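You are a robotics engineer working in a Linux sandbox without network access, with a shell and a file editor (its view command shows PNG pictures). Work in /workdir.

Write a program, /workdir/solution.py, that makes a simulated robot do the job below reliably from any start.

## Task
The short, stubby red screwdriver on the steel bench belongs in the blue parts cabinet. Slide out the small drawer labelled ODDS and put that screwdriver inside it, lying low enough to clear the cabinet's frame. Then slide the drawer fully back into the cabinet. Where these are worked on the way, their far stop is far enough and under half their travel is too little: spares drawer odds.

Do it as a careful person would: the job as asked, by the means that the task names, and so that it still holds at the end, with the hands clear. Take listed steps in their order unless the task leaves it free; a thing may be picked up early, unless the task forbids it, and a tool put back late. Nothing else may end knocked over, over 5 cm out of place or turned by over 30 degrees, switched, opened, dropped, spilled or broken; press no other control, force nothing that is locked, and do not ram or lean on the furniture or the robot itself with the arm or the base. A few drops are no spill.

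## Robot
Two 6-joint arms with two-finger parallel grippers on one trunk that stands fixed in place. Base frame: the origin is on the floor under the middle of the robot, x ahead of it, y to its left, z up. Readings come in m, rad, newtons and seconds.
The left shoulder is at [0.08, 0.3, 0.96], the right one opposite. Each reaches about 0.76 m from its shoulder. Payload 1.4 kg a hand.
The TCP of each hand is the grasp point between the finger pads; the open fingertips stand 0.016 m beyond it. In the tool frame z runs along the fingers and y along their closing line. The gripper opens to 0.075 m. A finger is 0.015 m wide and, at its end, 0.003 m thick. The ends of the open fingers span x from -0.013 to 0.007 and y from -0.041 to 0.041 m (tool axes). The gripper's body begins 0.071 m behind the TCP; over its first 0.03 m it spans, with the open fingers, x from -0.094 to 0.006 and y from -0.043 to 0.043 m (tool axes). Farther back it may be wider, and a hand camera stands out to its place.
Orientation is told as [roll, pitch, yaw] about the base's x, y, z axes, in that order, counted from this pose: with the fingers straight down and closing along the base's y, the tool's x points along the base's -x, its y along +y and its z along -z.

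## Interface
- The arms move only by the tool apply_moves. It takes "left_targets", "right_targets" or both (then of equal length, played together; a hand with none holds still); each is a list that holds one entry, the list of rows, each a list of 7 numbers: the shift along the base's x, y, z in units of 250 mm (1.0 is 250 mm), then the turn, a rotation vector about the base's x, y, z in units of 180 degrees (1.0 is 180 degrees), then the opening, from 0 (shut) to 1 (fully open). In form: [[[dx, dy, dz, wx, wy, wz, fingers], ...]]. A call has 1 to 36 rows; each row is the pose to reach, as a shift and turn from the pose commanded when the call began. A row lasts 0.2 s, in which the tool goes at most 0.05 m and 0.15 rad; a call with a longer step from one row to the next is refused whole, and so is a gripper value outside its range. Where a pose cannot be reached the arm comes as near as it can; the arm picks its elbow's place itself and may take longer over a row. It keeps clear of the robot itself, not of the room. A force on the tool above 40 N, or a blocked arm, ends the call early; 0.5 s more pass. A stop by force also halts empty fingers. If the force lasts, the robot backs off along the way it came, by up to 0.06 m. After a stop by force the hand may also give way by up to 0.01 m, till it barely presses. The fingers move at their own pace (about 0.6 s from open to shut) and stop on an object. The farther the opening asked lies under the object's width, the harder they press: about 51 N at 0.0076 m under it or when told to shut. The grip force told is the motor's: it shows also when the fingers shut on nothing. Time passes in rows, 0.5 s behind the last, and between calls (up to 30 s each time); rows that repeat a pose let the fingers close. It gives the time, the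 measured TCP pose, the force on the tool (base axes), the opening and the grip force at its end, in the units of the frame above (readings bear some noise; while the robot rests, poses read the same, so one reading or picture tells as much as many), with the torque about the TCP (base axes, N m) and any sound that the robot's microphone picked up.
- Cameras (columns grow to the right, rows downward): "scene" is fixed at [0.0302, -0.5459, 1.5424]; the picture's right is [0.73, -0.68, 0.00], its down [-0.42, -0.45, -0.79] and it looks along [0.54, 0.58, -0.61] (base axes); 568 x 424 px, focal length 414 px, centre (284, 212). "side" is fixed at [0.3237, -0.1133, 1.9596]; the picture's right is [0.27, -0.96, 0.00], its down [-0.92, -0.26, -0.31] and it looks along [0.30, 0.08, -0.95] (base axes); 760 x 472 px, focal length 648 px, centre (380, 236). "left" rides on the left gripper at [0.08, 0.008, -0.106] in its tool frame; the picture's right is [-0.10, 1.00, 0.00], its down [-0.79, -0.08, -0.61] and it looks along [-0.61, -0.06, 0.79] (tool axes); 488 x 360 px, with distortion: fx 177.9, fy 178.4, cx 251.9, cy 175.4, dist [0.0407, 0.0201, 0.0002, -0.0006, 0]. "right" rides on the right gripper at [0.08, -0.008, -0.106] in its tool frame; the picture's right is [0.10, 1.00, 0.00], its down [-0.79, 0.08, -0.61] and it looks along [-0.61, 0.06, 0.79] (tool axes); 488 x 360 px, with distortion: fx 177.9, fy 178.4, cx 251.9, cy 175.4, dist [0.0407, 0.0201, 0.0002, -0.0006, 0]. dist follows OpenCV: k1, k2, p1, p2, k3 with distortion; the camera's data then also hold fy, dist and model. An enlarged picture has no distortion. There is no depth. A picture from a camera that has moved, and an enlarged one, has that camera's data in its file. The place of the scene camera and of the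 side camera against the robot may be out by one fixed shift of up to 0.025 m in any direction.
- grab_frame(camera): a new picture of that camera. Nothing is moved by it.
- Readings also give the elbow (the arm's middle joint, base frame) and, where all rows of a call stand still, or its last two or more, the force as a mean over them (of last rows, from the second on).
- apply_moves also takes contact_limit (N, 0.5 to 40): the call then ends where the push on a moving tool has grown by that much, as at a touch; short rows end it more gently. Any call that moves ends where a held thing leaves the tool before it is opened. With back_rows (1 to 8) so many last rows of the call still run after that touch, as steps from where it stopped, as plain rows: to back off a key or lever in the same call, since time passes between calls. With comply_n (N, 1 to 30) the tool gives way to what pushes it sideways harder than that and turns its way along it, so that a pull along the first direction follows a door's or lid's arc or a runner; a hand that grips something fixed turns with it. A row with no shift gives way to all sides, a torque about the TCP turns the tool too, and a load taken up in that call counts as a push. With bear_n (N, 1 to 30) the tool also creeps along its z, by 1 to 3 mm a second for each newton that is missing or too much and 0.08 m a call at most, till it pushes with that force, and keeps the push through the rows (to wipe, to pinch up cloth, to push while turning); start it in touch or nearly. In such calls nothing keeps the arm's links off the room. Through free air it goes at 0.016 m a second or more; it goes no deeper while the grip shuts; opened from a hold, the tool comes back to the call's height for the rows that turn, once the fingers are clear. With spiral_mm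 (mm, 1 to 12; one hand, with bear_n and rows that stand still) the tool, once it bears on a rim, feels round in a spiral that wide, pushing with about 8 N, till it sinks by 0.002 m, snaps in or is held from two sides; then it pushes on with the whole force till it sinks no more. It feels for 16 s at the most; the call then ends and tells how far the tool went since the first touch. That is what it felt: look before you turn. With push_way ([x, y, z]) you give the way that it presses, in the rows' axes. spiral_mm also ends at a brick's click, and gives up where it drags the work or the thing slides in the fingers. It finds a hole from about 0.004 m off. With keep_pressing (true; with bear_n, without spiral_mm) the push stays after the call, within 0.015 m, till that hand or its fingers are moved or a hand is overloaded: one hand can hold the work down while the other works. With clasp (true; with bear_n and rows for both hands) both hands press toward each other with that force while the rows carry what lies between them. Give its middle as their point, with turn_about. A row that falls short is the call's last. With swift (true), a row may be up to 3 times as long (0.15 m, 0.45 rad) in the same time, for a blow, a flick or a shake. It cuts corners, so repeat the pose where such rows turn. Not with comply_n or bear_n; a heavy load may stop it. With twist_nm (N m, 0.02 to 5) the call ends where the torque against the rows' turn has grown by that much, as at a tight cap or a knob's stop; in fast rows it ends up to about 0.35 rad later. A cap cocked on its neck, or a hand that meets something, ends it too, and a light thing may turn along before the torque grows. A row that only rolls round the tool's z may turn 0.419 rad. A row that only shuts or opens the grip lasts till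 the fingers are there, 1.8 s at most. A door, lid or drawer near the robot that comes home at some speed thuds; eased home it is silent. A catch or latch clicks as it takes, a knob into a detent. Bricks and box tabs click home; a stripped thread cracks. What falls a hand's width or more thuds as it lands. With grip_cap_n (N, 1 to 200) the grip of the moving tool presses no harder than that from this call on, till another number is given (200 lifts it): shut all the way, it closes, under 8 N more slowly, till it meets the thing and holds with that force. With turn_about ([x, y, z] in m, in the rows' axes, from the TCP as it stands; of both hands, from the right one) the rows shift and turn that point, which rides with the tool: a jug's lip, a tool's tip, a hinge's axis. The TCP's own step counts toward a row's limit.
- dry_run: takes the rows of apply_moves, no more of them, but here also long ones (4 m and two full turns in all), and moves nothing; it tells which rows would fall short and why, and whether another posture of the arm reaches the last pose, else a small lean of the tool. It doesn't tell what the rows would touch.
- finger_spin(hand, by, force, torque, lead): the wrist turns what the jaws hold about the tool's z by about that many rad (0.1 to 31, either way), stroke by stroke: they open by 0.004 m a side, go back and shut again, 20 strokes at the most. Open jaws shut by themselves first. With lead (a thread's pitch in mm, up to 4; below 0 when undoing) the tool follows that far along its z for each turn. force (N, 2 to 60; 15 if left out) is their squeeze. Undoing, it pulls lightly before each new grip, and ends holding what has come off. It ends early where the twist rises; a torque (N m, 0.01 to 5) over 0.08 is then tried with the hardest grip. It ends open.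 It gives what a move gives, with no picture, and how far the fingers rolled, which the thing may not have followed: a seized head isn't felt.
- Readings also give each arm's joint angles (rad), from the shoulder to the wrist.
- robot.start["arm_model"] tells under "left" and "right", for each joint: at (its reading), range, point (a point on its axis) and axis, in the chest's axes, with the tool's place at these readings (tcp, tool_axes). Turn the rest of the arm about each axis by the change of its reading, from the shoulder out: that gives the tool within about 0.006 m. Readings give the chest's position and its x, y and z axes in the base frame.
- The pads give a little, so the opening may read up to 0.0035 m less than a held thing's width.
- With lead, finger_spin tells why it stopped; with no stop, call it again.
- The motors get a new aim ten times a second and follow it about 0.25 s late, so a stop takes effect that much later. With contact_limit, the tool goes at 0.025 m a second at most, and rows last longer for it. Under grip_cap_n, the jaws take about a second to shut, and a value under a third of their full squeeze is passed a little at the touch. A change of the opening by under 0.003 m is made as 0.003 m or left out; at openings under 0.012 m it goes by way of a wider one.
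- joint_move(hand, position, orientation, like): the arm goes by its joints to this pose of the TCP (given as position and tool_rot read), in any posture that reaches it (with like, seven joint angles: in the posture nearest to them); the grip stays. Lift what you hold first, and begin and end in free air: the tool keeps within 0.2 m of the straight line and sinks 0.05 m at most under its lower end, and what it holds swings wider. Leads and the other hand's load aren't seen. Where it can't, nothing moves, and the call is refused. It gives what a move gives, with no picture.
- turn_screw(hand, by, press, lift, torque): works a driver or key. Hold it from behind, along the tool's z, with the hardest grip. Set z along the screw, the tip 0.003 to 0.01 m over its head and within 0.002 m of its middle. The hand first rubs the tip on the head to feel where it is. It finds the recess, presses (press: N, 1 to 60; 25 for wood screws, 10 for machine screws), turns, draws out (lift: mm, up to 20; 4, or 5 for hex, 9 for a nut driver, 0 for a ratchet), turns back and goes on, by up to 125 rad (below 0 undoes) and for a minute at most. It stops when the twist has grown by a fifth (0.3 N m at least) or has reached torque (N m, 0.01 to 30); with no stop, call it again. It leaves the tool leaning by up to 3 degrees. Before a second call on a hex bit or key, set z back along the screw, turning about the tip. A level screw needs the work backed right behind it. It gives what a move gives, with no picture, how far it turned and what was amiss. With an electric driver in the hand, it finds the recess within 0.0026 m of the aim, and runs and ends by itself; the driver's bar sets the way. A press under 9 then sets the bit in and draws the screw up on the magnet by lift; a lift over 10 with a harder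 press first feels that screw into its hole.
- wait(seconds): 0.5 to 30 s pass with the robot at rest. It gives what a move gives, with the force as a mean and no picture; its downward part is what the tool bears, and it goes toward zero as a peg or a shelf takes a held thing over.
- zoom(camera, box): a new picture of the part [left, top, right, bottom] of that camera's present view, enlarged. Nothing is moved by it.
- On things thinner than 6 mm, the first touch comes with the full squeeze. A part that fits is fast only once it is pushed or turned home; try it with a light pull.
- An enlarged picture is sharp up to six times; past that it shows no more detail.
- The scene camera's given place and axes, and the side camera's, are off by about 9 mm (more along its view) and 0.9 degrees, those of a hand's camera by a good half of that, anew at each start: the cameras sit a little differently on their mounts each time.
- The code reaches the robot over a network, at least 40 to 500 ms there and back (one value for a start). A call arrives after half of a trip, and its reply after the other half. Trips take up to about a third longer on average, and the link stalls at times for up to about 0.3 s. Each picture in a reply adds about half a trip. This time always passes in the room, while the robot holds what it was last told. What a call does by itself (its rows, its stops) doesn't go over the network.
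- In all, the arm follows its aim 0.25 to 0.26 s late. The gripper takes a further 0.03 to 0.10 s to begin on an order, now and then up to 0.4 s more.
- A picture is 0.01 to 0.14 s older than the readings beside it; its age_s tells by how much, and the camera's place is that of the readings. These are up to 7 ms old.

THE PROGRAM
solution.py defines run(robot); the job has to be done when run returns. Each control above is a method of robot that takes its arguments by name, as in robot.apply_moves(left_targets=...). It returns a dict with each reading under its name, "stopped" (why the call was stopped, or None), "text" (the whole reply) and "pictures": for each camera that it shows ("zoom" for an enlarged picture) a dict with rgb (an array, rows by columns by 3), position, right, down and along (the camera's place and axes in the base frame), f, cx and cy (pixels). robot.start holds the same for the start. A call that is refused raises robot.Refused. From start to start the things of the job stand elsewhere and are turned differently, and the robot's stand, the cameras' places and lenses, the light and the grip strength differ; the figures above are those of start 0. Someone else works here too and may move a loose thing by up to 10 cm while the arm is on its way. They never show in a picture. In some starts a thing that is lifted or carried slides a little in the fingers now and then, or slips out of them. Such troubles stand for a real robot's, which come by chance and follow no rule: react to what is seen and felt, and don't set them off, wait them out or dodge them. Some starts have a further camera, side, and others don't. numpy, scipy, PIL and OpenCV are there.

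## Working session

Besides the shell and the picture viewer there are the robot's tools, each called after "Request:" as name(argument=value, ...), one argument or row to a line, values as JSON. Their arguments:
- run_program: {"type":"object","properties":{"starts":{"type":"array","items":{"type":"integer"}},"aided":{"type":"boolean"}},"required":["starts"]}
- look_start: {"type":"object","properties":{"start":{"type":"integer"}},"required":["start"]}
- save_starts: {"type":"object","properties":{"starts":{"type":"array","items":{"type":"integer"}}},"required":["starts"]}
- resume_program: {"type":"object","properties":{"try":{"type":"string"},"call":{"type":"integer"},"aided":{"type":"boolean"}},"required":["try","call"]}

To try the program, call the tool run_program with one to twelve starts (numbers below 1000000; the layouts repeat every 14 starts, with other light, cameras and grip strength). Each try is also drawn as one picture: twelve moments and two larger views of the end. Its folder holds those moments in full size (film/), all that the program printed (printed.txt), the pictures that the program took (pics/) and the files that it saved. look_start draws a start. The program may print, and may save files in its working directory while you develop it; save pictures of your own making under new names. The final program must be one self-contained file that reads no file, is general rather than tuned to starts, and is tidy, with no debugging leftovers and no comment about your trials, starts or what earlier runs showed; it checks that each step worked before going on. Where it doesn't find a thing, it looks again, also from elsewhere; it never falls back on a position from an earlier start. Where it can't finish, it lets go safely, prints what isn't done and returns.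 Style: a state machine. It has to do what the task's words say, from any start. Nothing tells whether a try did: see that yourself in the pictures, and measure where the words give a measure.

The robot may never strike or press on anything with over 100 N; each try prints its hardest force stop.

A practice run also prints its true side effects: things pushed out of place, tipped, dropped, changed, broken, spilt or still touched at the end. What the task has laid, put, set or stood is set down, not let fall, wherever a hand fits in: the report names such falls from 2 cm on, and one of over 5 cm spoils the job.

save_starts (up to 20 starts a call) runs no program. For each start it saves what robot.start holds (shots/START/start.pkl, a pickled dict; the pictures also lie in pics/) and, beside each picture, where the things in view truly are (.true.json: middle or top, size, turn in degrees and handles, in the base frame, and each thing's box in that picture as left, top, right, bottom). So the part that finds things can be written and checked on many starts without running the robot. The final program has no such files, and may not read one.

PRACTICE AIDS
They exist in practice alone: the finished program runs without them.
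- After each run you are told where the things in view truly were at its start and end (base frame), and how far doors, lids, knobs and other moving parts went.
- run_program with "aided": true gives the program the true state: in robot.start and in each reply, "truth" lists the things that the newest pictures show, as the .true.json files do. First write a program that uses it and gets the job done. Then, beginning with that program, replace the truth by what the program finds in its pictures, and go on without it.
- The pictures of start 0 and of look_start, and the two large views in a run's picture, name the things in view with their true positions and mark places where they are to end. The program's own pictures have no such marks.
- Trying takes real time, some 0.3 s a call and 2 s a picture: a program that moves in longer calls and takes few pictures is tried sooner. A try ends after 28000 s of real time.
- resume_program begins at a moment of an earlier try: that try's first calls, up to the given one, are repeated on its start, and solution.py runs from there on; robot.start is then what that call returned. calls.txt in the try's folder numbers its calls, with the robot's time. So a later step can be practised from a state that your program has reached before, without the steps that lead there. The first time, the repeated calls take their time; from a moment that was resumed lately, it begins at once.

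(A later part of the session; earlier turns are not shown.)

```bash
cd /workdir && cat src/p5.py src/dbg.py build.sh lg.sh
```

```text
# ------------------------------------------------------------------------------------- planning

STAND_OFF = 0.07                          # from the pose of the last look to a grasp
CARRY_HEIGHT = 0.045
OVER_DRAWER = np.array([-0.012, 0, 0.085])  # from where the screwdriver is let go to where it waits
SPARE = 0.012                             # least reach to keep in hand
SHAFT_APPROACH, HANDLE_APPROACH = 0.044, 0.064      # openings of the jaws on the way in


def backed(tool, distance=STAND_OFF):
    return shifted(tool, -distance * tool[..., :3, 2])


def on_bench(room, place):
    """The level frame on the bench under the screwdriver's point of balance."""
    return pose(about(Z, heading(place[..., :3, 0])), balance_point(place) * [1, 1, 0] + room.bench * Z)


def shaft_grasps():
    """Grasps of the shaft from the butt's side, in the frame that on_bench gives, with their costs."""
    tilts = np.array([25, 30, 35, 40])
    axes, toe = aim(0, tilts), np.array([FINGER_FRONT, 0, FINGER_Z[-1]])
    along = 0.027 + 0.03 * np.tan(np.radians(tilts))
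    return pose(axes, np.outer(along, X) + 0.001 * Z - axes @ toe), np.abs(tilts - 34) / 20


def handle_grasps():
    """Grasps of the handle: the poses, how far the closing jaws will turn it, and the costs."""
    flip, tilt, lean, skew = grid((0, 180), np.arange(-45, 46, 7.5), (0, -10, 10, -18, 18), (0, -12, 12, -24, 24)).T
    axes = about(Z, skew) @ about(X, lean) @ aim(flip, tilt)
    tools = pose(axes, np.array([-0.011, 0, AXIS_HEIGHT + 0.001]) - axes @ [-0.004, 0, 0.006])
    lowest = move(tools, hand_points(HANDLE_APPROACH))[..., 2].min(1)
    tools = shifted(tools, np.outer(np.maximum(0.004 - lowest, 0), Z))
    return tools, skew, (tilt / 45)**2 + (lean / 10)**2 + (skew / 12)**2


def grasp_cost(arm, tools, width, opening=None):
    """What speaks against taking or leaving something at these poses; inf where it cannot be done."""
    spare = arm.spare(tools, backed(tools), shifted(tools, CARRY_HEIGHT * Z))
    cost = np.full(spare.shape, np.inf)
    fit = spare > SPARE
    if fit.any():
        points = move(tools[fit], hand_points(width)[::3])
        risen = np.concatenate([points, points + CARRY_HEIGHT * Z], 1)
        furniture, clutter = arm.room.furniture_gap(risen, opening), arm.room.clutter_gap(points)
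        cost[fit] = np.where(furniture > 0.015, 0, np.inf) + (np.maximum(0.04 - spare[fit], 0) / 0.02)**2 + (
            np.maximum(0.025 - clutter, 0) / 0.01)**2 + np.where(clutter < 0.005, 20, 0)
    return cost


def plan_shaft_grasp(arm, frames):
    """For screwdrivers at these bench frames: the best grasp of the shaft and its cost."""
    grasps, costs = shaft_grasps()
    total = grasp_cost(arm, frames[..., None, :, :] @ grasps, SHAFT_APPROACH, TRAVEL) + costs
    return grasps[total.argmin(-1)], total.min(-1)


def plan_turn(arms, placer, place):
    """The best way to move the screwdriver by its handle so that the placer can take its shaft.

    Returns the arm, the grasp in the bench frame, the turn by the jaws and the new bench frame.
    """
    room = placer.room
    frame = on_bench(room, place)
    spots = grid(np.arange(-0.35, -0.19, 0.03), np.arange(-0.1, 0.36, 0.04), [room.bench])
    outward = heading(spots - placer.shoulder)
    swerve = np.arange(-165, 181, 15)
    goals = pose(about(Z, (outward[:, None] + swerve).ravel()), spots.repeat(len(swerve), 0))
    swerve = np.tile(swerve, len(spots))
    body = move(goals @ lying(AXIS_HEIGHT * Z, 0), RINGS[::2, ::8].reshape(-1, 3))
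    free = room.clutter_gap(body) > 0.03
    goals, swerve = goals[free], swerve[free]
    rest = plan_shaft_grasp(placer, goals)[1] + (swerve / 40)**2
    rest = np.where(rest < 3, rest, 30 + np.abs(swerve) / 15 + 20 * norm(goals[:, :3, 3] - placer.shoulder, axis=1))
    rest += 3 * norm(goals[:, :3, 3] - frame[:3, 3], axis=1)
    grasps, skews, costs = handle_grasps()
    best = (np.inf, None)
    for arm in arms:
        taking = grasp_cost(arm, frame @ grasps, HANDLE_APPROACH) + costs
        for index in np.argsort(taking)[:120]:
            hopeful = rest + taking[index] < best[0]
            if hopeful.any():
                held = pose(about(Z, -skews[index])) @ grasps[index]
                total = rest[hopeful] + taking[index] + grasp_cost(arm, goals[hopeful] @ held, HANDLE_APPROACH)
                if total.min() < best[0]:
                    best = total.min(), (arm, grasps[index], skews[index], goals[hopeful][total.argmin()])
    note('  turn cost', best[0])  #DBG
    return best[1]


def tab_grasp(arm, opening):
    """The level grasp of the tab, from above and below, with the camera toward the other arm."""
    return pose(aim(0, 90, -90 * arm.side), (-opening - 0.006 - FINGER_Z[-1], 0, TAB_HEIGHT))


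def plan_placing(arm):
    """The tool's pose that leaves the held screwdriver lowest in the open drawer."""
    room = arm.room
    body = move(arm.load, RINGS[:, ::2].reshape(-1, 3))
    axes = aim(*grid(np.arange(-30, 31, 5), np.arange(45, 88, 2.5)).T)
    turned = move(pose(axes), body)
    low, high = turned.min(1), turned.max(1)
    snug = np.c_[WALL - room.opening - low[:, 0], -(low[:, 1] + high[:, 1]) / 2, FLOOR - low[:, 2]]
    shifts = grid((0.007, 0.010, 0.014), [0], (0, 0.003, 0.006, 0.01, 0.015, 0.02, 0.03))
    tools = pose(axes[:, None], snug[:, None] + shifts).reshape(-1, 4, 4)
    shifts = np.tile(shifts, (len(axes), 1))
    spare = arm.spare(tools, shifted(tools, 0.065 * Z), shifted(tools, OVER_DRAWER))
    tools, shifts, spare = [values[spare > SPARE] for values in (tools, shifts, spare)]
    if not len(tools):
        raise Trouble('the open drawer is out of reach')
    points = move(tools, np.vstack([hand_points(arm.width + 0.012), body[::2]]))
    gap = np.min([box_distance(points, *wall).min(1) for wall in room.drawer_walls()], 0)
    gap = np.minimum(gap, -TAB_LENGTH - points[..., 0].max(1))
    drop = balance_point(tools @ arm.load)[:, 2] - FLOOR - AXIS_HEIGHT
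    cost = drop + 0.5 * shifts[:, 2] + 2 * np.maximum(0.009 - gap, 0) + 0.3 * np.maximum(0.03 - spare, 0)
    cost[(gap < 0.003) | (drop > 0.042)] = np.inf
    best = cost.argmin()
    note('  placing', drop[best], gap[best], spare[best], shifts[best] * 1000, heading(tools[best, :3, 2]), np.degrees(np.arccos(-tools[best, 2, 2])), tools[best, :3, 3] * 1000)  #DBG
    if np.isinf(cost[best]):
        raise Trouble('the screwdriver, held as it is, does not go into the drawer')
    return tools[best]


def plan_view_into_drawer(arm):
    """A pose from which the camera looks into the open drawer as steeply as the arm allows."""
    target = np.array([-arm.room.opening / 2, 0, FLOOR + AXIS_HEIGHT])
    outward = heading(target - arm.shoulder)
    yaw, tilt, roll, back, side, up = grid(outward + np.array([-20, 0, 20]), (45, 55, 65, 75), (-100, -85, 85, 100),
                                           np.arange(0.06, 0.25, 0.03), (-0.05, 0, 0.05), np.arange(0.1, 0.3, 0.03)).T
    tools = pose(aim(yaw, tilt, roll), target + np.c_[-back, side, up]) @ pose(position=-arm.mount[:3, 3])
    tools = tools[arm.spare(tools) > SPARE]
    tools = tools[arm.room.furniture_gap(move(tools, hand_points(WIDEST)[::3])) > 0.025]
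    marks = target + corners((-0.055, -0.03, 0), (0.055, 0.03, 0))
    pixels = arm.lens.pixels(move(inv(tools), marks), arm.mount)
    hidden = arm.lens.covered(hand_solids(WIDEST), arm.mount)
    hidden[:15] = hidden[:, :15] = hidden[:, -15:] = True
    shown = np.mean(lookup(hidden.astype(np.float32), pixels) == 0, 1)
    steep = unit((tools @ arm.mount)[:, :3, 3] - target)[:, 2]
    note('  view', (shown + steep).max(), np.degrees(np.arcsin(steep[np.argmax(shown + steep)])))  #DBG
    return tools[np.argmax(shown + steep)]


import pickle as _pk, traceback as _tb
np.set_printoptions(precision=1, suppress=True, linewidth=170)
_LOG = open('log.txt', 'w') if __name__ != 'dev' else None
_KEPT, _OV = [], []
def note(*a):
    print(*[round(float(x), 3) if isinstance(x, (float, np.floating)) else x for x in a], file=_LOG, flush=True)
def trace(arm, reply, goal):
    note('      .', arm.name[0], reply['t'], offset(goal, arm.read_pose)[3:] * 1000, arm.force, arm.width * 1000, reply['stopped'] or '')
def keep(arm, view):
    v = View.__new__(View); v.__dict__.update(view.__dict__); v.rgb = view.rgb.astype(np.uint8); v.grey = None
    _KEPT.append(dict(view=v.__dict__, hand=arm.name, camera=arm.camera, mount=arm.mount, tool=arm.pose, width=arm.width, load=arm.load, opening=arm.room.opening, joints=arm.joints))
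    note('      pic', len(_KEPT) - 1)
def snap(arm):
    arm.look([100, 0, 400, 221])
def overlay(cu, view, cam, place, step):
    im = view.sample(view.rgb, cam[:3, 3] + cu.rays * step, cam)
    im = cv2.resize(np.nan_to_num(im)[..., ::-1].astype(np.uint8), (300, 300)); dr = cv2.resize(cu.drawing(place).sum(2), (300, 300), interpolation=0)
    im[(dr != np.roll(dr, 1, 0)) | (dr != np.roll(dr, 1, 1))] = (0, 255, 0); _OV.append(im)
def run(robot):
    job = Job(robot)
    try:
        job.run()
    except Exception:
        print(_tb.format_exc()[-600:])
    _pk.dump(dict(kept=_KEPT, room=job.room.__dict__, errors=[a.errors for a in job.arms]), open('data.pkl', 'wb'))
    if _OV: cv2.imwrite('overlays.png', np.hstack(_OV))
#!/bin/bash
# build.sh dbg | final
cd /workdir
if [ "$1" = final ]; then cat src/p?.py | grep -v '#DBG$' > solution.py; else cat src/p?.py src/dbg.py > solution.py; fi
python3 -m py_compile solution.py && wc -l solution.py
#!/bin/bash
# lg.sh run [from-pattern]: log without pics/fit lines
awk -v p="${2:-== choose}" 'index($0,p){f=1} f' /workdir/runs/$1/log.txt | grep -v -e ' pic ' -e '  fit '
```

```bash
cd /workdir && cat src/p6.py
```

```text
# -------------------------------------------------------------------------------------- the job

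# Poses in the base frame, as for the left arm: position, yaw and tilt.
PARK = ((0.29, 0.36, 1.06), 12, 12)
CABINET_VIEWS = (((0.47, 0.14, 1.12), -8, 58), ((0.45, 0.02, 1.14), -20, 66), ((0.42, 0.28, 1.16), 8, 66),
                 ((0.36, 0.16, 1.2), -5, 74))
BENCH_VIEWS = (((0.40, 0.16, 1.10), -5, 27), ((0.47, 0.04, 1.12), -25, 38), ((0.44, 0.33, 1.12), 10, 35),
               ((0.33, 0.12, 1.08), -20, 10))
MATCH = 0.45                              # least match at which the screwdriver counts as seen
AJAR, WIDE_OPEN = 0.002, TRAVEL - 0.008   # the drawer is shut below the one and open above the other
MOST_TROUBLES, MOST_STEPS = 10, 70


class Job:
    """The state machine. Each state is a method that returns the next state, or None at the end."""

    def __init__(self, robot):
        self.failures = (Trouble, robot.Refused)
        self.room = Room()
        self.arms = [Arm(robot, name, self.room) for name in ('left', 'right')]
        self.placer = None                  # the arm that works the drawer
        self.active = None                  # the arm that is not parked
        self.place = None                   # where the screwdriver was last seen on the bench
        self.taken_at = None                # the tool's pose when it last picked the screwdriver up
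        self.stowed = self.done = False

    def run(self):
        state, troubles = self.survey, 0
        for _ in range(MOST_STEPS):
            note('==', state.__name__)  #DBG
            try:
                state = state()
            except self.failures as trouble:
                print(f'{state.__name__}: {trouble}')
                note('!!', trouble)  #DBG
                troubles += 1
                state = self.recover if self.placer and troubles <= MOST_TROUBLES else None
            if state is None:
                break
        self.finish()

    # The states

    def survey(self):
        """Each hand finds its camera's mount, the ODDS drawer and what lies on the bench."""
        for arm in self.arms:
            arm.go(shifted(arm.pose, 0.13 * Z), 1.0)
            arm.swing(arm.station(*PARK))
        sights = {}
        for arm in self.arms:
            if self.get_bearings(arm):
                arm.swing(arm.station(*BENCH_VIEWS[0]))
                arm.locate()
                view = arm.masked(arm.look())
                sights[arm] = view, arm.camera, self.spot(arm, view)
            arm.swing(arm.station(*PARK))
        if not sights:
            raise Trouble('neither hand found the drawer labelled ODDS')
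        for _, _, place in sights.values():
            self.place = self.place if place is None else place
        for view, camera, place in sights.values():
            self.room.note_clutter(view, camera, self.place if place is None else place)
        self.arms = list(sights)
        placer = max(self.arms, key=lambda arm: arm.spare(tab_grasp(arm, 0)))
        if placer.spare(tab_grasp(placer, 0)) < 0:
            raise Trouble('the drawer is out of reach')
        self.placer = placer
        return self.choose

    def search(self):
        """Looks from one place after another till the screwdriver shows."""
        arms = sorted(self.arms, key=lambda arm: arm is not self.active)
        for count, (station, arm) in enumerate(itertools.product(BENCH_VIEWS, arms)):
            self.use(arm).travel(arm.tool_at(arm.station(*station)))
            arm.locate()
            self.place = self.spot(arm, arm.masked(arm.look(), arm.in_the_way()))
            if self.place is not None:
                return self.choose
            if count == 0 and self.room.opening > WIDE_OPEN and self.look_into_drawer():
                return self.shut_drawer
        if self.room.opening > AJAR:        # it may lie hidden under the drawer
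            return self.shut_drawer
        raise Trouble('the screwdriver is nowhere to be seen')

    def choose(self):
        """Decides what comes next while the screwdriver is on the bench."""
        if self.place is None:
            return self.search
        cost = plan_shaft_grasp(self.placer, on_bench(self.room, self.place))[1]
        note('  direct cost', cost)  #DBG
        if cost > 4:
            return self.turn_screwdriver
        return self.take_shaft if self.room.opening > WIDE_OPEN else self.open_drawer

    def turn_screwdriver(self):
        """Takes the screwdriver by its handle and sets it down where its shaft is easy to take."""
        plan = plan_turn(self.arms, self.placer, self.place)
        if plan is None and self.room.opening > AJAR:
            return self.shut_drawer
        if plan is None:
            self.place = None
            raise Trouble('the screwdriver lies out of reach')
        arm, grasp, skew, goal = plan
        note('  turn', arm.name, heading(grasp[:3, 2]), np.degrees(np.arccos(-grasp[2, 2])), skew, goal[:3, 3] * 1000, heading(goal[:3, 0]))  #DBG
        if not self.approach(self.use(arm), grasp, HANDLE_APPROACH):
            return self.choose
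        self.pick_up(arm, HANDLE_WIDTH, skew)
        target = goal @ inv(on_bench(self.room, self.taken_at @ arm.load)) @ self.taken_at
        arm.travel(shifted(target, CARRY_HEIGHT * Z))
        arm.locate()
        expected = target @ arm.load
        self.set_down(arm, target)
        self.place = self.sight(arm, expected)
        return self.choose

    def open_drawer(self):
        """Pulls the drawer out to its far stop."""
        self.work_drawer(TRAVEL)
        if self.room.opening < WIDE_OPEN:
            raise Trouble(f'the drawer is only {self.room.opening * 1000:.0f} mm out')
        return self.choose

    def take_shaft(self):
        """Lifts the screwdriver by its shaft."""
        arm = self.use(self.placer)
        grasp = plan_shaft_grasp(arm, on_bench(self.room, self.place))[0]
        if not self.approach(arm, grasp, SHAFT_APPROACH):
            return self.choose
        self.pick_up(arm, SHAFT_WIDTH)
        return self.put_in

    def put_in(self):
        """Lowers the screwdriver into the drawer till its butt is on the floor, and lets go."""
        arm = self.placer
        self.measure_load(arm)
        arm.travel(shifted(plan_placing(arm), OVER_DRAWER))
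        if not arm.locate():
            raise Trouble('the labels do not show from above the drawer')
        self.measure_load(arm)
        target = plan_placing(arm)
        arm.settle(shifted(target, OVER_DRAWER), 0.006)
        arm.lower(target, Z, (0.066, 0.05, 0.034, 0.018, 0.007))
        snap(arm)  #DBG
        arm.release(0.012)
        snap(arm)  #DBG
        arm.go(shifted(arm.pose, 0.045 * Z))
        arm.go(shifted(target, OVER_DRAWER))
        return self.check_drawer

    def check_drawer(self):
        if not self.look_into_drawer():
            raise Trouble('the screwdriver is not in the drawer')
        return self.shut_drawer

    def shut_drawer(self):
        """Pushes the drawer home."""
        self.work_drawer(0)
        if self.room.opening > AJAR:
            raise Trouble(f'the drawer is still {self.room.opening * 1000:.0f} mm out')
        self.done = self.stowed
        return None if self.done else self.choose

    def recover(self):
        """Frees the hand after a step went wrong and takes the job up again."""
        self.let_go()
        return self.shut_drawer if self.stowed else self.choose

    def finish(self):
        """Leaves the hands clear and says how far the job got."""
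        try:
            if not self.done:
                self.let_go()
            self.use(None)
        except self.failures as trouble:
            print(f'finish: {trouble}')
        if self.done:
            print('Done: the screwdriver lies in the ODDS drawer, and the drawer is shut.')
        elif self.stowed:
            print('Not done: the screwdriver is in the ODDS drawer, but the drawer is not shut.')
        else:
            print('Not done: the screwdriver is not in the ODDS drawer'
                  + (', and the drawer is open.' if self.room.opening > AJAR else '.'))

    # Looking

    def get_bearings(self, arm):
        mounted = False
        for station in CABINET_VIEWS:
            arm.swing(arm.station(*station))
            mounted = mounted or arm.find_mount()
            if mounted and arm.find_cabinet():
                return True
        return False

    def spot(self, arm, wide):
        """The screwdriver's pose if it is in this wide picture, else None."""
        for spot in red_spots(wide, arm.camera, self.room.bench + AXIS_HEIGHT)[:4]:
            if -0.6 < spot[0] < 0:
                place, match = fit_lying(arm.look_at(spot, 0.2, arm.in_the_way()), arm.camera, spot)
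                note('  spot', match, balance_point(place) * 1000, heading(place[:3, 0]))  #DBG
                if match > MATCH:
                    return place
        return None

    def sight(self, arm, expected):
        """Looks for the screwdriver where it is expected, then all round. Its pose, or None."""
        view = arm.look_at(move(expected, [LENGTH / 2 * X])[0], 0.15, arm.in_the_way())
        spot = on_bench(self.room, expected)[:3, 3] + AXIS_HEIGHT * Z
        place, match = fit_lying(view, arm.camera, spot)
        note('  sight', match, balance_point(place) * 1000, heading(place[:3, 0]), np.degrees(np.arcsin(-place[2, 0])))  #DBG
        return place if match > MATCH else self.spot(arm, arm.masked(arm.look(), arm.in_the_way()))

    def measure_load(self, arm):
        """Finds how the screwdriver, held by its shaft, sits in the jaws."""
        pads, held = pose(position=(-0.002, 0, 0.008)), shifted(arm.load, -arm.load[1, 3] * Y)
        centre = move(held, [0.025 * X])[0]
        view = arm.look(arm.box(arm.lens.pixels(centre, arm.mount), 1.8))
        close, best = CloseUp(view, arm.mount, centre, 0.0006, 90), (None, 0.3)
        for swing in (0, 0.2, -0.2, 0.4, -0.4):
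            fit = close.refine(
                lambda change: pads @ pose(rot([0, change[0] + swing, change[1]]), change[2:]) @ inv(pads) @ held,
                np.array([0.08, 0.03, 0.003, 0.002, 0.003]), (5.0, 2.5, 1.5))
            note('  load', fit[1], offset(arm.load, fit[0])[3:] * 1000, np.degrees(offset(arm.load, fit[0])[:3]))  #DBG
            best = max(best, fit, key=lambda candidate: candidate[1])
            if best[1] > MATCH:
                break
        if best[0] is None:
            raise Trouble('the screwdriver does not show in the jaws')
        arm.load = best[0]
        overlay(close, view, arm.mount, arm.load, 0.0006)  #DBG

    def look_into_drawer(self):
        """Whether the screwdriver lies in the open drawer."""
        arm = self.use(self.placer)
        arm.opening = WIDEST
        arm.travel(plan_view_into_drawer(arm))
        arm.locate()
        middle = np.array([-self.room.opening / 2, 0, FLOOR + AXIS_HEIGHT])
        view = arm.look_at(middle, 0.19)
        mouth = corners((WALL - self.room.opening, WALL - HALF_FRONT, RIM), (0.01, HALF_FRONT - WALL, RIM))
        view.grey[~view.covered([mouth], arm.camera, 0)] = np.nan
        fits = [fit_lying(view, arm.camera, spot) for spot in red_spots(view, arm.camera, middle[2])[:2]]
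        note('  in drawer', *[x for p, m in fits for x in (m, balance_point(p) * 1000, heading(p[:3, 0]))])  #DBG
        self.stowed = any(match > 0.15 for _, match in fits)
        return self.stowed

    # Handling

    def use(self, arm):
        """Makes this the working arm, after parking the other."""
        if self.active not in (None, arm):
            self.active.travel(self.active.tool_at(self.active.station(*PARK)))
        self.active = arm
        return arm

    def approach(self, arm, grasp, width):
        """Brings the open jaws round the screwdriver. False if it turns out to lie elsewhere."""
        planned = on_bench(self.room, self.place)
        arm.opening = width
        arm.travel(backed(planned @ grasp))
        arm.locate()
        for distance in (0.04, 0.025):
            self.place = self.sight(arm, self.place)
            if self.place is None:
                return False
            target = on_bench(self.room, self.place) @ grasp
            change = offset(planned, on_bench(self.room, self.place))
            if norm(change[3:]) > 0.015 or norm(change[:3]) > 0.2 or arm.spare(target) < SPARE / 3:
                return False
            arm.settle(backed(target, distance), 0.004)
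        arm.lower(target, -target[:3, 2], (0.013, 0.005))
        return True

    def pick_up(self, arm, width, skew=0):
        """Shuts the jaws on a part of this width, which turns it by skew, and lifts it."""
        arm.grip(0)
        if abs(arm.width - width) > 0.002 + 0.25 * width:
            raise Trouble('the jaws did not get the screwdriver as planned')
        place = nudge(shifted(self.place, BALANCE * self.place[:3, 0]), np.r_[np.radians(skew) * Z, 0, 0, 0])
        self.taken_at, self.place = arm.pose, None
        arm.hold(inv(arm.pose) @ place @ pose(position=-BALANCE * X))
        arm.go(shifted(arm.pose, (CARRY_HEIGHT + 0.005) * Z))

    def set_down(self, arm, target):
        """Lowers the held screwdriver onto the bench, lets go and backs off."""
        arm.lower(target, Z, (0.02, 0.008))
        arm.release(0.024)
        arm.go(backed(arm.pose))

    def let_go(self):
        """Puts back what the working hand holds, opens it and backs it off."""
        arm = self.active
        if arm is None:
            return
        if arm.load is not None:
            lowest = move(self.taken_at @ arm.load, RINGS.reshape(-1, 3))[:, 2].min()
            target = shifted(self.taken_at, max(self.room.bench - lowest, 0) * Z)
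            if self.room.furniture_gap(move(arm.pose, arm.outline())) < 0.005:
                arm.go(shifted(arm.pose, max(0.11 - arm.pose[2, 3], 0) * Z))
            arm.travel(shifted(target, CARRY_HEIGHT * Z))
            self.set_down(arm, target)
            return
        arm.grip(max(arm.opening, arm.width + 0.02))
        if self.room.furniture_gap(move(arm.pose, arm.outline())) < 0.005:
            arm.go(shifted(arm.pose, max(0.11 - arm.pose[2, 3], 0) * Z))
        elif arm.pose[2, 3] < self.room.bench + 0.05:
            arm.go(backed(arm.pose))

    def work_drawer(self, goal):
        """Takes the tab, slides the drawer to the stop at goal and looks how far out it then is."""
        arm = self.use(self.placer)
        target = tab_grasp(arm, self.room.opening)
        arm.opening = 0.04
        arm.travel(backed(target, 0.06))
        if not arm.locate():
            raise Trouble('the labels do not show from in front of the drawer')
        try:
            for distance in (0.035, 0.012, 0):
                arm.settle(backed(target, distance), 0.002 + distance / 15)
            arm.grip(0)
            note('  tab', arm.width, offset(target, arm.pose)[3:] * 1000, arm.force)  #DBG
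            if not 0.002 < arm.width < 0.009:
                raise Trouble('the jaws missed the tab')
            self.slide(arm, goal)
        finally:
            arm.grip(0.056)
            arm.go(shifted(arm.pose, (-0.03, 0, 0.004)))
            self.measure_opening(arm)

    def slide(self, arm, goal):
        """Slides the gripped drawer toward goal; the last short steps feel for its stop."""
        way = np.sign(goal - self.room.opening + (1e-6 if goal else -1e-6))
        origin, strain, drags = arm.pose[0, 3] + self.room.opening, 0, []
        for _ in range(24):
            before, left = self.room.opening, (goal - self.room.opening) * way
            step = np.clip(left - 0.004, 0.0015, 0.04)
            stopped = arm.feel(shifted(arm.pose, -way * step * X), 0.25)
            self.room.opening = origin - arm.pose[0, 3]
            note('  slide', step * 1000, self.room.opening * 1000, arm.pose[1:3, 3] * 1000, arm.force, arm.width, stopped)  #DBG
            gained = (self.room.opening - before) * way
            strain = strain + step - gained if gained < 0.6 * step else 0
            drags.append(arm.force[0] * way)
            at_stop = left < 0.006 and (drags[-1] > max(np.median(drags[:3]), 5) + 9 or strain > 0.006)
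            if stopped or at_stop or arm.width < 0.002 or left < -0.008:
                break
        self.room.opening = np.clip(self.room.opening, 0, TRAVEL)

    def measure_opening(self, arm):
        arm.opening = WIDEST
        for shift in ((-0.06, 0, 0.025), (-0.02, 0.03 * arm.side, 0.03), (-0.06, -0.06 * arm.side, 0)):
            arm.go(shifted(arm.pose, shift))
            arm.locate()
            opening = drawer_opening(arm.look_at(-self.room.opening * X, 0.13), arm.camera)
            note('  opening', opening and opening * 1000)  #DBG
            if opening is not None:
                self.room.opening = np.clip(opening, 0, TRAVEL)
                return
        raise Trouble('the ODDS label does not show')


def run(robot):
    Job(robot).run()
```

Request:
run_program(
  starts=[14,15,16,17,18,19,20],
)

```text
start 14: the program ran to its end; ended at 199 s after 132 calls; force stops 0; side effects: none; picture: runs/007_start14/film.png
truly, at the start (base frame, m): spares drawer odds middle [0.823, -0.183, 0.984], slid to 0.0 (shut 0.0, open 0.125); stubby screwdriver middle [0.565, 0.058, 0.896], turned 152.0 degrees; rinse nozzle middle [0.5, -0.22, 0.89], turned 132.0 degrees; cross screwdriver middle [0.526, -0.42, 0.895], turned 20.0 degrees; parts drawer middle [0.488, -0.44, 0.758], slid to 0.0 (shut 0.0, open 0.384); tool drawer middle [0.488, 0.1, 0.758], slid to 0.0 (shut 0.0, open 0.384)
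truly, at the end (base frame, m): spares drawer odds middle [0.823, -0.183, 0.984], slid to -0.0 (shut 0.0, open 0.125); stubby screwdriver middle [0.829, -0.166, 0.983], turned 23.0 degrees; cross screwdriver middle [0.526, -0.42, 0.895], turned 20.0 degrees; rinse nozzle middle [0.5, -0.22, 0.89], turned 132.0 degrees; parts drawer middle [0.488, -0.44, 0.758], slid to 0.0 (shut 0.0, open 0.384)
truly, parts that move: spares drawer odds slides from 0 (shut) to 125 (open) mm: 0 at the start, 0 to 125 on the way, -0 at the end; parts drawer slides from 0 (shut) to 384 (open) mm: 0 at the start, 0 to 0 on the way, 0 at the end; tool drawer slides from 0 (shut) to 384 (open) mm: 0 at the start, 0 to 0 on the way, 0 at the end; spares drawer washers slides from 0 (shut) to 125 (open) mm: 0 at the start, 0 to 0 on the way, 0 at the end; spares drawer feet slides from 0 (shut) to 125 (open) mm: 0 at the start, 0 to 0 on the way, 0 at the end; spares drawer pins slides from 0 (shut) to 125 (open) mm: 0 at the start, 0 to 0 on the way, 0 at the end; spares drawer nuts slides from 0 (shut) to 125 (open) mm: 0 at the start, 0 to 0 on the way, 0 at the end; spares drawer springs slides from 0 (shut) to 125 (open) mm: 0 at the start, 0 to 0 on the way, 0 at the end
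Done: the screwdriver lies in the ODDS drawer, and the drawer is shut.

start 15: the program ran to its end; ended at 187 s after 137 calls; force stops 0; side effects: none; picture: runs/007_start15/film.png
truly, at the start (base frame, m): spares drawer odds middle [0.823, 0.018, 0.984], slid to 0.0 (shut 0.0, open 0.125); stubby screwdriver middle [0.588, 0.057, 0.896], turned -57.0 degrees; cross screwdriver middle [0.45, -0.286, 0.895], turned 20.0 degrees; tool drawer middle [0.488, 0.3, 0.758], slid to 0.0 (shut 0.0, open 0.384); parts drawer middle [0.488, -0.24, 0.758], slid to 0.0 (shut 0.0, open 0.384); rinse nozzle middle [0.5, -0.02, 0.89], turned 132.0 degrees; squeegee middle [0.71, -0.396, 0.892], turned -70.0 degrees
truly, at the end (base frame, m): spares drawer odds middle [0.822, 0.018, 0.984], slid to 0.0003 (shut 0.0, open 0.125); stubby screwdriver middle [0.836, 0.001, 0.983], turned -25.0 degrees; cross screwdriver middle [0.45, -0.286, 0.895], turned 20.0 degrees; tool drawer middle [0.488, 0.3, 0.758], slid to 0.0 (shut 0.0, open 0.384); parts drawer middle [0.488, -0.24, 0.758], slid to 0.0 (shut 0.0, open 0.384); rinse nozzle middle [0.5, -0.02, 0.89], turned 132.0 degrees
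truly, parts that move: spares drawer odds slides from 0 (shut) to 125 (open) mm: 0 at the start, 0 to 125 on the way, 0.3 at the end; tool drawer slides from 0 (shut) to 384 (open) mm: 0 at the start, 0 to 0 on the way, 0 at the end; parts drawer slides from 0 (shut) to 384 (open) mm: 0 at the start, 0 to 0 on the way, 0 at the end; spares drawer lamps slides from 0 (shut) to 125 (open) mm: 0 at the start, 0 to 0 on the way, 0 at the end; spares drawer tape slides from 0 (shut) to 125 (open) mm: 0 at the start, 0 to 0 on the way, 0 at the end; spares drawer springs slides from 0 (shut) to 125 (open) mm: 0 at the start, 0 to 0 on the way, 0 at the end; spares drawer ties slides from 0 (shut) to 125 (open) mm: 0 at the start, 0 to 0 on the way, 0 at the end; spares drawer o-rings slides from 0 (shut) to 125 (open) mm: 0 at the start, 0 to 0 on the way, 0 at the end
Done: the screwdriver lies in the ODDS drawer, and the drawer is shut.

start 16: the program ran to its end; ended at 193 s after 125 calls; force stops 0; side effects: none; picture: runs/007_start16/film.png
truly, at the start (base frame, m): spares drawer odds middle [0.823, 0.018, 0.984], slid to 0.0 (shut 0.0, open 0.125); stubby screwdriver middle [0.559, 0.139, 0.896], turned -68.0 degrees; cross screwdriver middle [0.52, -0.22, 0.895], turned 20.0 degrees; tool drawer middle [0.488, 0.3, 0.758], slid to 0.0 (shut 0.0, open 0.384); parts drawer middle [0.488, -0.24, 0.758], slid to 0.0 (shut 0.0, open 0.384); rinse nozzle middle [0.5, -0.02, 0.89], turned 132.0 degrees
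truly, at the end (base frame, m): spares drawer odds middle [0.822, 0.018, 0.984], slid to 0.0006 (shut 0.0, open 0.125); stubby screwdriver middle [0.839, -0.003, 0.983], turned -24.0 degrees; cross screwdriver middle [0.52, -0.22, 0.895], turned 20.0 degrees; tool drawer middle [0.488, 0.3, 0.758], slid to 0.0 (shut 0.0, open 0.384); parts drawer middle [0.488, -0.24, 0.758], slid to 0.0 (shut 0.0, open 0.384); rinse nozzle middle [0.5, -0.02, 0.89], turned 132.0 degrees
truly, parts that move: spares drawer odds slides from 0 (shut) to 125 (open) mm: 0 at the start, 0 to 125 on the way, 0.6 at the end; tool drawer slides from 0 (shut) to 384 (open) mm: 0 at the start, 0 to 0 on the way, 0 at the end; parts drawer slides from 0 (shut) to 384 (open) mm: 0 at the start, 0 to 0 on the way, 0 at the end; spares drawer lamps slides from 0 (shut) to 125 (open) mm: 0 at the start, 0 to 0 on the way, 0 at the end; spares drawer tape slides from 0 (shut) to 125 (open) mm: 0 at the start, 0 to 0 on the way, 0 at the end; spares drawer o-rings slides from 0 (shut) to 125 (open) mm: 0 at the start, 0 to 0 on the way, 0 at the end; spares drawer springs slides from 0 (shut) to 125 (open) mm: 0 at the start, 0 to 0 on the way, 0 at the end; spares drawer ties slides from 0 (shut) to 125 (open) mm: 0 at the start, 0 to 0 on the way, 0 at the end
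Done: the screwdriver lies in the ODDS drawer, and the drawer is shut.

start 17: the program ran to its end; ended at 102 s after 93 calls; force stops 0; side effects: none; picture: runs/007_start17/film.png
truly, at the start (base frame, m): spares drawer odds middle [0.873, -0.133, 0.984], slid to 0.0 (shut 0.0, open 0.125); stubby screwdriver middle [0.631, -0.073, 0.896], turned 37.0 degrees; cross screwdriver middle [0.5, -0.301, 0.895], turned 20.0 degrees; rinse nozzle middle [0.55, -0.17, 0.89], turned 132.0 degrees; parts drawer middle [0.538, -0.39, 0.758], slid to 0.0 (shut 0.0, open 0.384); tool drawer middle [0.538, 0.15, 0.758], slid to 0.0 (shut 0.0, open 0.384)
truly, at the end (base frame, m): spares drawer odds middle [0.873, -0.133, 0.984], slid to 0.0 (shut 0.0, open 0.125); stubby screwdriver middle [0.668, -0.079, 0.889], turned 78.0 degrees; cross screwdriver middle [0.5, -0.301, 0.895], turned 20.0 degrees; rinse nozzle middle [0.55, -0.17, 0.89], turned 132.0 degrees; parts drawer middle [0.538, -0.39, 0.758], slid to 0.0 (shut 0.0, open 0.384); tool drawer middle [0.538, 0.15, 0.758], slid to 0.0 (shut 0.0, open 0.384)
truly, parts that move: spares drawer odds slides from 0 (shut) to 125 (open) mm: 0 at the start, 0 to 0 on the way, 0 at the end; parts drawer slides from 0 (shut) to 384 (open) mm: 0 at the start, 0 to 0 on the way, 0 at the end; tool drawer slides from 0 (shut) to 384 (open) mm: 0 at the start, 0 to 0 on the way, 0 at the end; spares drawer washers slides from 0 (shut) to 125 (open) mm: 0 at the start, 0 to 0 on the way, 0 at the end; spares drawer pins slides from 0 (shut) to 125 (open) mm: 0 at the start, 0 to 0 on the way, 0 at the end; spares drawer springs slides from 0 (shut) to 125 (open) mm: 0 at the start, 0 to 0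 on the way, 0 at the end; spares drawer ties slides from 0 (shut) to 125 (open) mm: 0 at the start, 0 to 0 on the way, 0 at the end; spares drawer feet slides from 0 (shut) to 125 (open) mm: 0 at the start, 0 to 0 on the way, 0 at the end
turn_screwdriver: the screwdriver slipped out of the jaws
turn_screwdriver: the screwdriver lies out of reach
turn_screwdriver: the screwdriver lies out of reach
turn_screwdriver: the screwdriver lies out of reach
turn_screwdriver: the screwdriver lies out of reach
turn_screwdriver: the screwdriver lies out of reach
turn_screwdriver: the screwdriver lies out of reach
turn_screwdriver: the screwdriver lies out of reach
turn_screwdriver: the screwdriver lies out of reach
turn_screwdriver: the screwdriver lies out of reach
turn_screwdriver: the screwdriver lies out of reach
Not done: the screwdriver is not in the ODDS drawer.

start 18: the program ran to its end; ended at 182 s after 124 calls; force stops 0; side effects: none; picture: runs/007_start18/film.png
truly, at the start (base frame, m): spares drawer odds middle [0.823, 0.018, 0.984], slid to 0.0 (shut 0.0, open 0.125); stubby screwdriver middle [0.635, 0.187, 0.896], turned -17.0 degrees; cross screwdriver middle [0.45, -0.18, 0.895], turned 20.0 degrees; tool drawer middle [0.488, 0.3, 0.758], slid to 0.0 (shut 0.0, open 0.384); parts drawer middle [0.488, -0.24, 0.758], slid to 0.0 (shut 0.0, open 0.384); rinse nozzle middle [0.5, -0.02, 0.89], turned 132.0 degrees; squeegee middle [0.71, -0.29, 0.892], turned -70.0 degrees
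truly, at the end (base frame, m): spares drawer odds middle [0.823, 0.018, 0.984], slid to -0.0 (shut 0.0, open 0.125); stubby screwdriver middle [0.825, -0.003, 0.983], turned -25.0 degrees; cross screwdriver middle [0.45, -0.18, 0.895], turned 20.0 degrees; tool drawer middle [0.488, 0.3, 0.758], slid to 0.0 (shut 0.0, open 0.384); parts drawer middle [0.488, -0.24, 0.758], slid to 0.0 (shut 0.0, open 0.384); rinse nozzle middle [0.5, -0.02, 0.89], turned 132.0 degrees
truly, parts that move: spares drawer odds slides from 0 (shut) to 125 (open) mm: 0 at the start, 0 to 125 on the way, -0 at the end; tool drawer slides from 0 (shut) to 384 (open) mm: 0 at the start, 0 to 0 on the way, 0 at the end; parts drawer slides from 0 (shut) to 384 (open) mm: 0 at the start, 0 to 0 on the way, 0 at the end; spares drawer lamps slides from 0 (shut) to 125 (open) mm: 0 at the start, 0 to 0 on the way, 0 at the end; spares drawer tape slides from 0 (shut) to 125 (open) mm: 0 at the start, 0 to 0 on the way, 0 at the end; spares drawer o-rings slides from 0 (shut) to 125 (open) mm: 0 at the start, 0 to 0 on the way, 0 at the end; spares drawer springs slides from 0 (shut) to 125 (open) mm: 0 at the start, 0 to 0 on the way, 0 at the end; spares drawer ties slides from 0 (shut) to 125 (open) mm: 0 at the start, 0 to 0 on the way, 0 at the end
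Done: the screwdriver lies in the ODDS drawer, and the drawer is shut.

start 19: the program ran to its end; ended at 211 s after 156 calls; force stops 0; side effects: none; picture: runs/007_start19/film.png
truly, at the start (base frame, m): spares drawer odds middle [0.873, -0.133, 0.984], slid to 0.0 (shut 0.0, open 0.125); stubby screwdriver middle [0.479, -0.015, 0.896], turned -99.0 degrees; cross screwdriver middle [0.5, -0.465, 0.895], turned 20.0 degrees; rinse nozzle middle [0.55, -0.17, 0.89], turned 132.0 degrees; parts drawer middle [0.538, -0.39, 0.758], slid to 0.0 (shut 0.0, open 0.384); tool drawer middle [0.538, 0.15, 0.758], slid to 0.0 (shut 0.0, open 0.384)
truly, at the end (base frame, m): spares drawer odds middle [0.873, -0.133, 0.984], slid to -0.0 (shut 0.0, open 0.125); stubby screwdriver middle [0.664, -0.003, 0.896], turned 9.0 degrees; cross screwdriver middle [0.5, -0.465, 0.895], turned 20.0 degrees; rinse nozzle middle [0.55, -0.17, 0.89], turned 132.0 degrees; parts drawer middle [0.538, -0.39, 0.758], slid to 0.0 (shut 0.0, open 0.384); tool drawer middle [0.538, 0.15, 0.758], slid to 0.0 (shut 0.0, open 0.384)
truly, parts that move: spares drawer odds slides from 0 (shut) to 125 (open) mm: 0 at the start, 0 to 125 on the way, -0 at the end; parts drawer slides from 0 (shut) to 384 (open) mm: 0 at the start, 0 to 0 on the way, 0 at the end; tool drawer slides from 0 (shut) to 384 (open) mm: 0 at the start, 0 to 0 on the way, 0 at the end; spares drawer washers slides from 0 (shut) to 125 (open) mm: 0 at the start, 0 to 0 on the way, 0 at the end; spares drawer springs slides from 0 (shut) to 125 (open) mm: 0 at the start, 0 to 0 on the way, 0 at the end; spares drawer pins slides from 0 (shut) to 125 (open) mm: 0 at the start, 0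 to 0 on the way, 0 at the end; spares drawer ties slides from 0 (shut) to 125 (open) mm: 0 at the start, 0 to 0 on the way, 0 at the end; spares drawer seals slides from 0 (shut) to 125 (open) mm: 0 at the start, 0 to 0 on the way, 0 at the end
put_in: the screwdriver slipped out of the jaws
turn_screwdriver: the screwdriver lies out of reach
turn_screwdriver: the screwdriver lies out of reach
turn_screwdriver: the screwdriver lies out of reach
turn_screwdriver: the screwdriver lies out of reach
turn_screwdriver: the screwdriver lies out of reach
turn_screwdriver: the screwdriver lies out of reach
turn_screwdriver: the screwdriver lies out of reach
turn_screwdriver: the screwdriver lies out of reach
turn_screwdriver: the screwdriver lies out of reach
turn_screwdriver: the screwdriver lies out of reach
Not done: the screwdriver is not in the ODDS drawer.

start 20: the program ran to its end; ended at 207 s after 131 calls; force stops 1, the hardest at 40 N; side effects: none; picture: runs/007_start20/film.png
truly, at the start (base frame, m): spares drawer odds middle [0.873, -0.083, 0.984], slid to 0.0 (shut 0.0, open 0.125); stubby screwdriver middle [0.542, 0.077, 0.896], turned -1.0 degrees; cross screwdriver middle [0.55, -0.32, 0.895], turned 20.0 degrees; parts drawer middle [0.538, -0.34, 0.758], slid to 0.0 (shut 0.0, open 0.384); tool drawer middle [0.538, 0.2, 0.758], slid to 0.0 (shut 0.0, open 0.384); rinse nozzle middle [0.55, -0.12, 0.89], turned 132.0 degrees
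truly, at the end (base frame, m): spares drawer odds middle [0.873, -0.083, 0.984], slid to -0.0 (shut 0.0, open 0.125); stubby screwdriver middle [0.892, -0.051, 0.981], turned 5.0 degrees; cross screwdriver middle [0.55, -0.32, 0.895], turned 20.0 degrees; rinse nozzle middle [0.55, -0.12, 0.89], turned 132.0 degrees; parts drawer middle [0.538, -0.34, 0.758], slid to 0.0 (shut 0.0, open 0.384); tool drawer middle [0.538, 0.2, 0.758], slid to 0.0 (shut 0.0, open 0.384)
truly, parts that move: spares drawer odds slides from 0 (shut) to 125 (open) mm: 0 at the start, 0 to 125 on the way, -0 at the end; parts drawer slides from 0 (shut) to 384 (open) mm: 0 at the start, 0 to 0 on the way, 0 at the end; tool drawer slides from 0 (shut) to 384 (open) mm: 0 at the start, 0 to 0 on the way, 0 at the end; spares drawer springs slides from 0 (shut) to 125 (open) mm: 0 at the start, 0 to 0 on the way, 0 at the end; spares drawer ties slides from 0 (shut) to 125 (open) mm: 0 at the start, 0 to 0 on the way, 0 at the end; spares drawer knobs slides from 0 (shut) to 125 (open) mm: 0 at the start, 0 to 0 on the way, 0 at the end; spares drawer washers slides from 0 (shut) to 125 (open) mm: 0 at the start, 0 to 0 on the way, 0 at the end; spares drawer pins slides from 0 (shut) to 125 (open) mm: 0 at the start, 0 to 0 on the way, 0 at the end
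Done: the screwdriver lies in the ODDS drawer, and the drawer is shut.
```

```bash
cd /workdir && ./lg.sh 007_start17 | head -70; echo; echo ------; ./lg.sh 007_start19 '== take_shaft' | head -80
```

```text
== choose
  direct cost inf
== turn_screwdriver
  turn cost 2.026
  turn right 0.0 45.0 0.0 [-290.   60. -123.] 26.355
  route 1 0
      . r 41.1 [-4.8 -2.1  1.1] [-4.3 -0.8 -0.5] 63.7 
  learn right [-0.2  0.4 -0.5] [ 0.3 -6.5  0.2] [0.8 0.3 1.1]
  sight 0.579 [-185.9   45.3 -107.5] 39.885 8.0
      . r 44.2 [-0.5 -0.9  0.6] [-5.4 -1.7 -0.3] 63.7 
  sight 0.557 [-186.2   45.6 -107.5] 42.603 8.0
      . r 47.3 [1.7 2.3 1. ] [-6.5 -1.8 -0.6] 63.7 
      . r 48.3 [-0.2 -1.4 -0.3] [-6.1 -1.5 -1.2] 63.7 
  lower 0.013 [-6.9 -7.7  8.9] [-6.1 -1.5 -1.2]
      . r 49.3 [-0.2  1.3  2.3] [-8.2 -2.2 -0.2] 63.7 
  lower 0.005 [-2.8 -1.1  5.9] [-8.2 -2.2 -0.2]
      . r 50.4 [-1.9 -0.6 -2.5] [-6.3 -1.7 -0.2] 63.7 
  lower 0 [-1.9 -0.6 -2.6] [-6.3 -1.7 -0.2]
      . r 51.8 [2.2 0.5 1.1] [-3.5 -0.8  0.4] 35.6 
      . r 54.5 [ -2.   -1.5 -15.7] [-0.6  0.2 -0.3] 0.0 stopped in row 7 (right hand): the held thing left the tool; the commanded pose is now the measured one
!! the screwdriver slipped out of the jaws
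== recover
      . r 56.0 [-0.1 -0.1  0.2] [-4.9 -1.6 -2. ] 20.1 
== choose
== search
  route 1 0
      . r 58.8 [ 5.2  2.5 -2.7] [1.5 0.3 1. ] 20.1 
  learn right [ 0.2 -0.   0.1] [-0.1  2.5  1.5] [0.7 0.4 0.6]
  spot 0.632 [-133.6   38.3 -107.5] 77.268
== choose
  direct cost inf
== turn_screwdriver
  turn cost inf
!! the screwdriver lies out of reach
== recover
      . r 62.1 [-2.1  0.  -0.2] [-0.4  0.4 -0.8] 39.9 
== choose
== search
  route 1 0
      . r 63.1 [ 1.   0.2 -0.9] [3.1 1.6 2.3] 39.9 
  learn right [-0.  -0.   0.2] [-1.2  1.6  0.4] [0.6 0.5 0.5]
  spot 0.632 [-135.1   37.8 -107.5] 77.177
== choose
  direct cost inf
== turn_screwdriver
  turn cost inf
!! the screwdriver lies out of reach
== recover
      . r 66.4 [-2.1 -0.4 -0.3] [-0.2 -0.5 -1.8] 60.1 
== choose
== search
  route 1 0
      . r 67.5 [-1.1 -0.6 -0.7] [-1.1  0.7 -2. ] 60.1 
  learn right [-0.1 -0.1 -0. ] [-1.8  0.7  0.9] [0.5 0.4 0.4]
  spot 0.644 [-134.9   37.8 -107.5] 77.562
== choose
  direct cost inf
== turn_screwdriver
  turn cost inf
!! the screwdriver lies out of reach
== recover
      . r 70.7 [-0.2  0.   2.2] [3.2 3.2 3.1] 74.9 
== choose
== search
  route 1 0
      . r 71.9 [-1.  -0.7  1.6] [-7.  -3.1 -7.5] 74.9 
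  learn right [ 0.   0.  -0.1] [-0.7  0.1  0.5] [0.5 0.4 0.5]
  spot 0.623 [-135.6   37.9 -107.5] 78.581
== choose
  direct cost inf

------
== take_shaft
  route 2 0
      . r 115.2 [-1.8 -1.6 10.1] [1.  1.9 1.6] 43.5 
  learn right [-0.  -0.1 -0.5] [-1.8  0.7  0.4] [0.9 4.2 4.7]
  sight 0.732 [-351.6  144.9 -107.5] 20.093 6.804
      . r 118.1 [-3.6 -0.6 -1.6] [-4.2 -3.7  0. ] 43.5 
  sight 0.699 [-350.7  143.7 -107.5] 19.751 7.179
      . r 120.9 [2.1 1.8 1.3] [-2.1 -0.9  1.9] 43.5 
      . r 122.2 [-0.5  0.2 -0.4] [-3.9 -3.2 -0.3] 43.5 
  lower 0.013 [-7.6 -2.3 10.3] [-3.9 -3.2 -0.3]
      . r 123.2 [-0.7 -1.  -0.4] [-2.5 -1.6  1.3] 43.5 
  lower 0.005 [-3.3 -1.9  3.7] [-2.5 -1.6  1.3]
      . r 124.2 [-0.1  0.2  1. ] [-4.8 -3.8 -0.7] 43.5 
  lower 0 [-0.1  0.2  1. ] [-4.8 -3.8 -0.7]
      . r 125.8 [1.7 1.6 0.9] [-2. -2.  1.] 5.1 
      . r 127.9 [ -1.8  -2.4 -15.2] [-2.9 -2.  -3.2] 5.1 
== put_in
  load 0.702 [-0.3  0.7  1. ] [-0.   1.   0.2]
  placing 0.011 0.008 0.015 [14.  0.  0.] 20.0 85.0 [-56.6  10.6  27.6]
  route 2 0
      . r 132.3 [-101.5  101.8  -68.6] [-2.2 -0.4 -1.3] 0.0 stopped in row 12 (right hand): the held thing left the tool; the commanded pose is now the measured one
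!! the screwdriver slipped out of the jaws
== recover
      . r 133.8 [ 0.   0.2 -0.1] [0.4 0.3 0.7] 20.1 
== choose
== search
  route 1 0
      . r 136.6 [ 1.8  4.6 -2.9] [3.  1.8 2. ] 20.1 
  learn right [ 0.4 -0.3  0.4] [2.3 2.7 0.9] [0.7 0.5 0.6]
  spot 0.609 [-149.8  128.5 -107.5] 14.975
== choose
  direct cost inf
== turn_screwdriver
  turn cost inf
== shut_drawer
  route 2 0
      . r 144.9 [-2.2 -2.8  8.2] [-0.8 -0.1  1.8] 40.1 
  learn right [-0.3  0.3 -0.4] [-0.2  1.1 -3.3] [0.4 1.1 0.6]
      . r 146.7 [-1.9  1.2 -1.4] [-4.1 -0.5  1.5] 40.1 
      . r 147.9 [ 0.5 -1.1  2.3] [-4.8 -0.5  1.9] 40.1 
      . r 148.9 [-0.2 -1.2 -1.3] [-4.6  0.4  1.4] 40.1 
      . r 150.4 [0.4 1.  0.9] [-5.  -0.7  1.9] 5.8 
  tab 0.006 [ 0.2 -0.2 -0.4] [-5.  -0.7  1.9]
      . r 152.4 [-2.  -0.1  0.2] [-9.5 -1.5  1.6] 5.8 
  slide 40.0 86.944 [ -0.3 -24.7] [-9.5 -1.5  1.6] 0.006 None
      . r 154.4 [0.2 0.  0.7] [-9.9 -1.4  1.1] 5.8 
  slide 40.0 46.701 [ -0.3 -24. ] [-9.9 -1.4  1.1] 0.006 None
      . r 156.4 [1.2 0.2 0.2] [-10.7  -2.    0.8] 5.8 
  slide 40.0 5.489 [ -0.  -23.8] [-10.7  -2.    0.8] 0.006 None
      . r 157.5 [0.1 0.2 0.2] [-11.2  -1.7   1.6] 5.8 
  slide 1.5 3.896 [  0.2 -23.6] [-11.2  -1.7   1.6] 0.006 None
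      . r 158.5 [-0.5 -0.2  0.3] [-11.   -1.    0.8] 5.8 
  slide 1.5 2.896 [  0.  -23.3] [-11.   -1.    0.8] 0.006 None
      . r 159.6 [ 0.7 -0.2 -0.7] [-18.1  -3.6   2.4] 5.8 
  slide 1.5 0.7 [ -0.1 -24. ] [-18.1  -3.6   2.4] 0.006 None
      . r 160.6 [-0.6  0.1  0.1] [-16.3  -3.7   1.7] 5.8 
  slide 1.5 -0.196 [ -0.  -23.9] [-16.3  -3.7   1.7] 0.006 None
      . r 161.6 [-1.   0.1 -0.3] [-28.   -5.4   1.8] 5.8 
  slide 1.5 -0.694 [  0.1 -24.2] [-28.   -5.4   1.8] 0.006 None
      . r 163.7 [-0.9  0.3 -0.4] [-4.8 -1.  -0.3] 55.8 
      . r 165.1 [  5.4  -2.4 -18.9] [ 7.   1.8 -1.7] 55.8 
      . r 166.9 [ 1.8 -0.3  1.9] [ 5.   1.3 -1.2] 74.8 
  learn right [ 0.   0.3 -0.6] [ 0.7 -2.4 -1.5] [0.4 1.1 0.7]
  opening -0.811
== choose
  direct cost inf
== turn_screwdriver
  turn cost inf
!! the screwdriver lies out of reach
== recover
      . r 168.8 [0.  0.1 0. ] [ 5.   1.  -1.3] 74.8 
== choose
== search
  route 1 0
      . r 174.0 [0.1 1.6 5.7] [1.4 0.7 0.4] 74.8 
  learn right [ 0.4 -0.3 -0.1] [-0.5 -0.5  3.3] [0.5 0.5 0.5]
  spot 0.609 [-150.4  128.3 -107.5] 15.526
== choose
  direct cost inf
== turn_screwdriver
```

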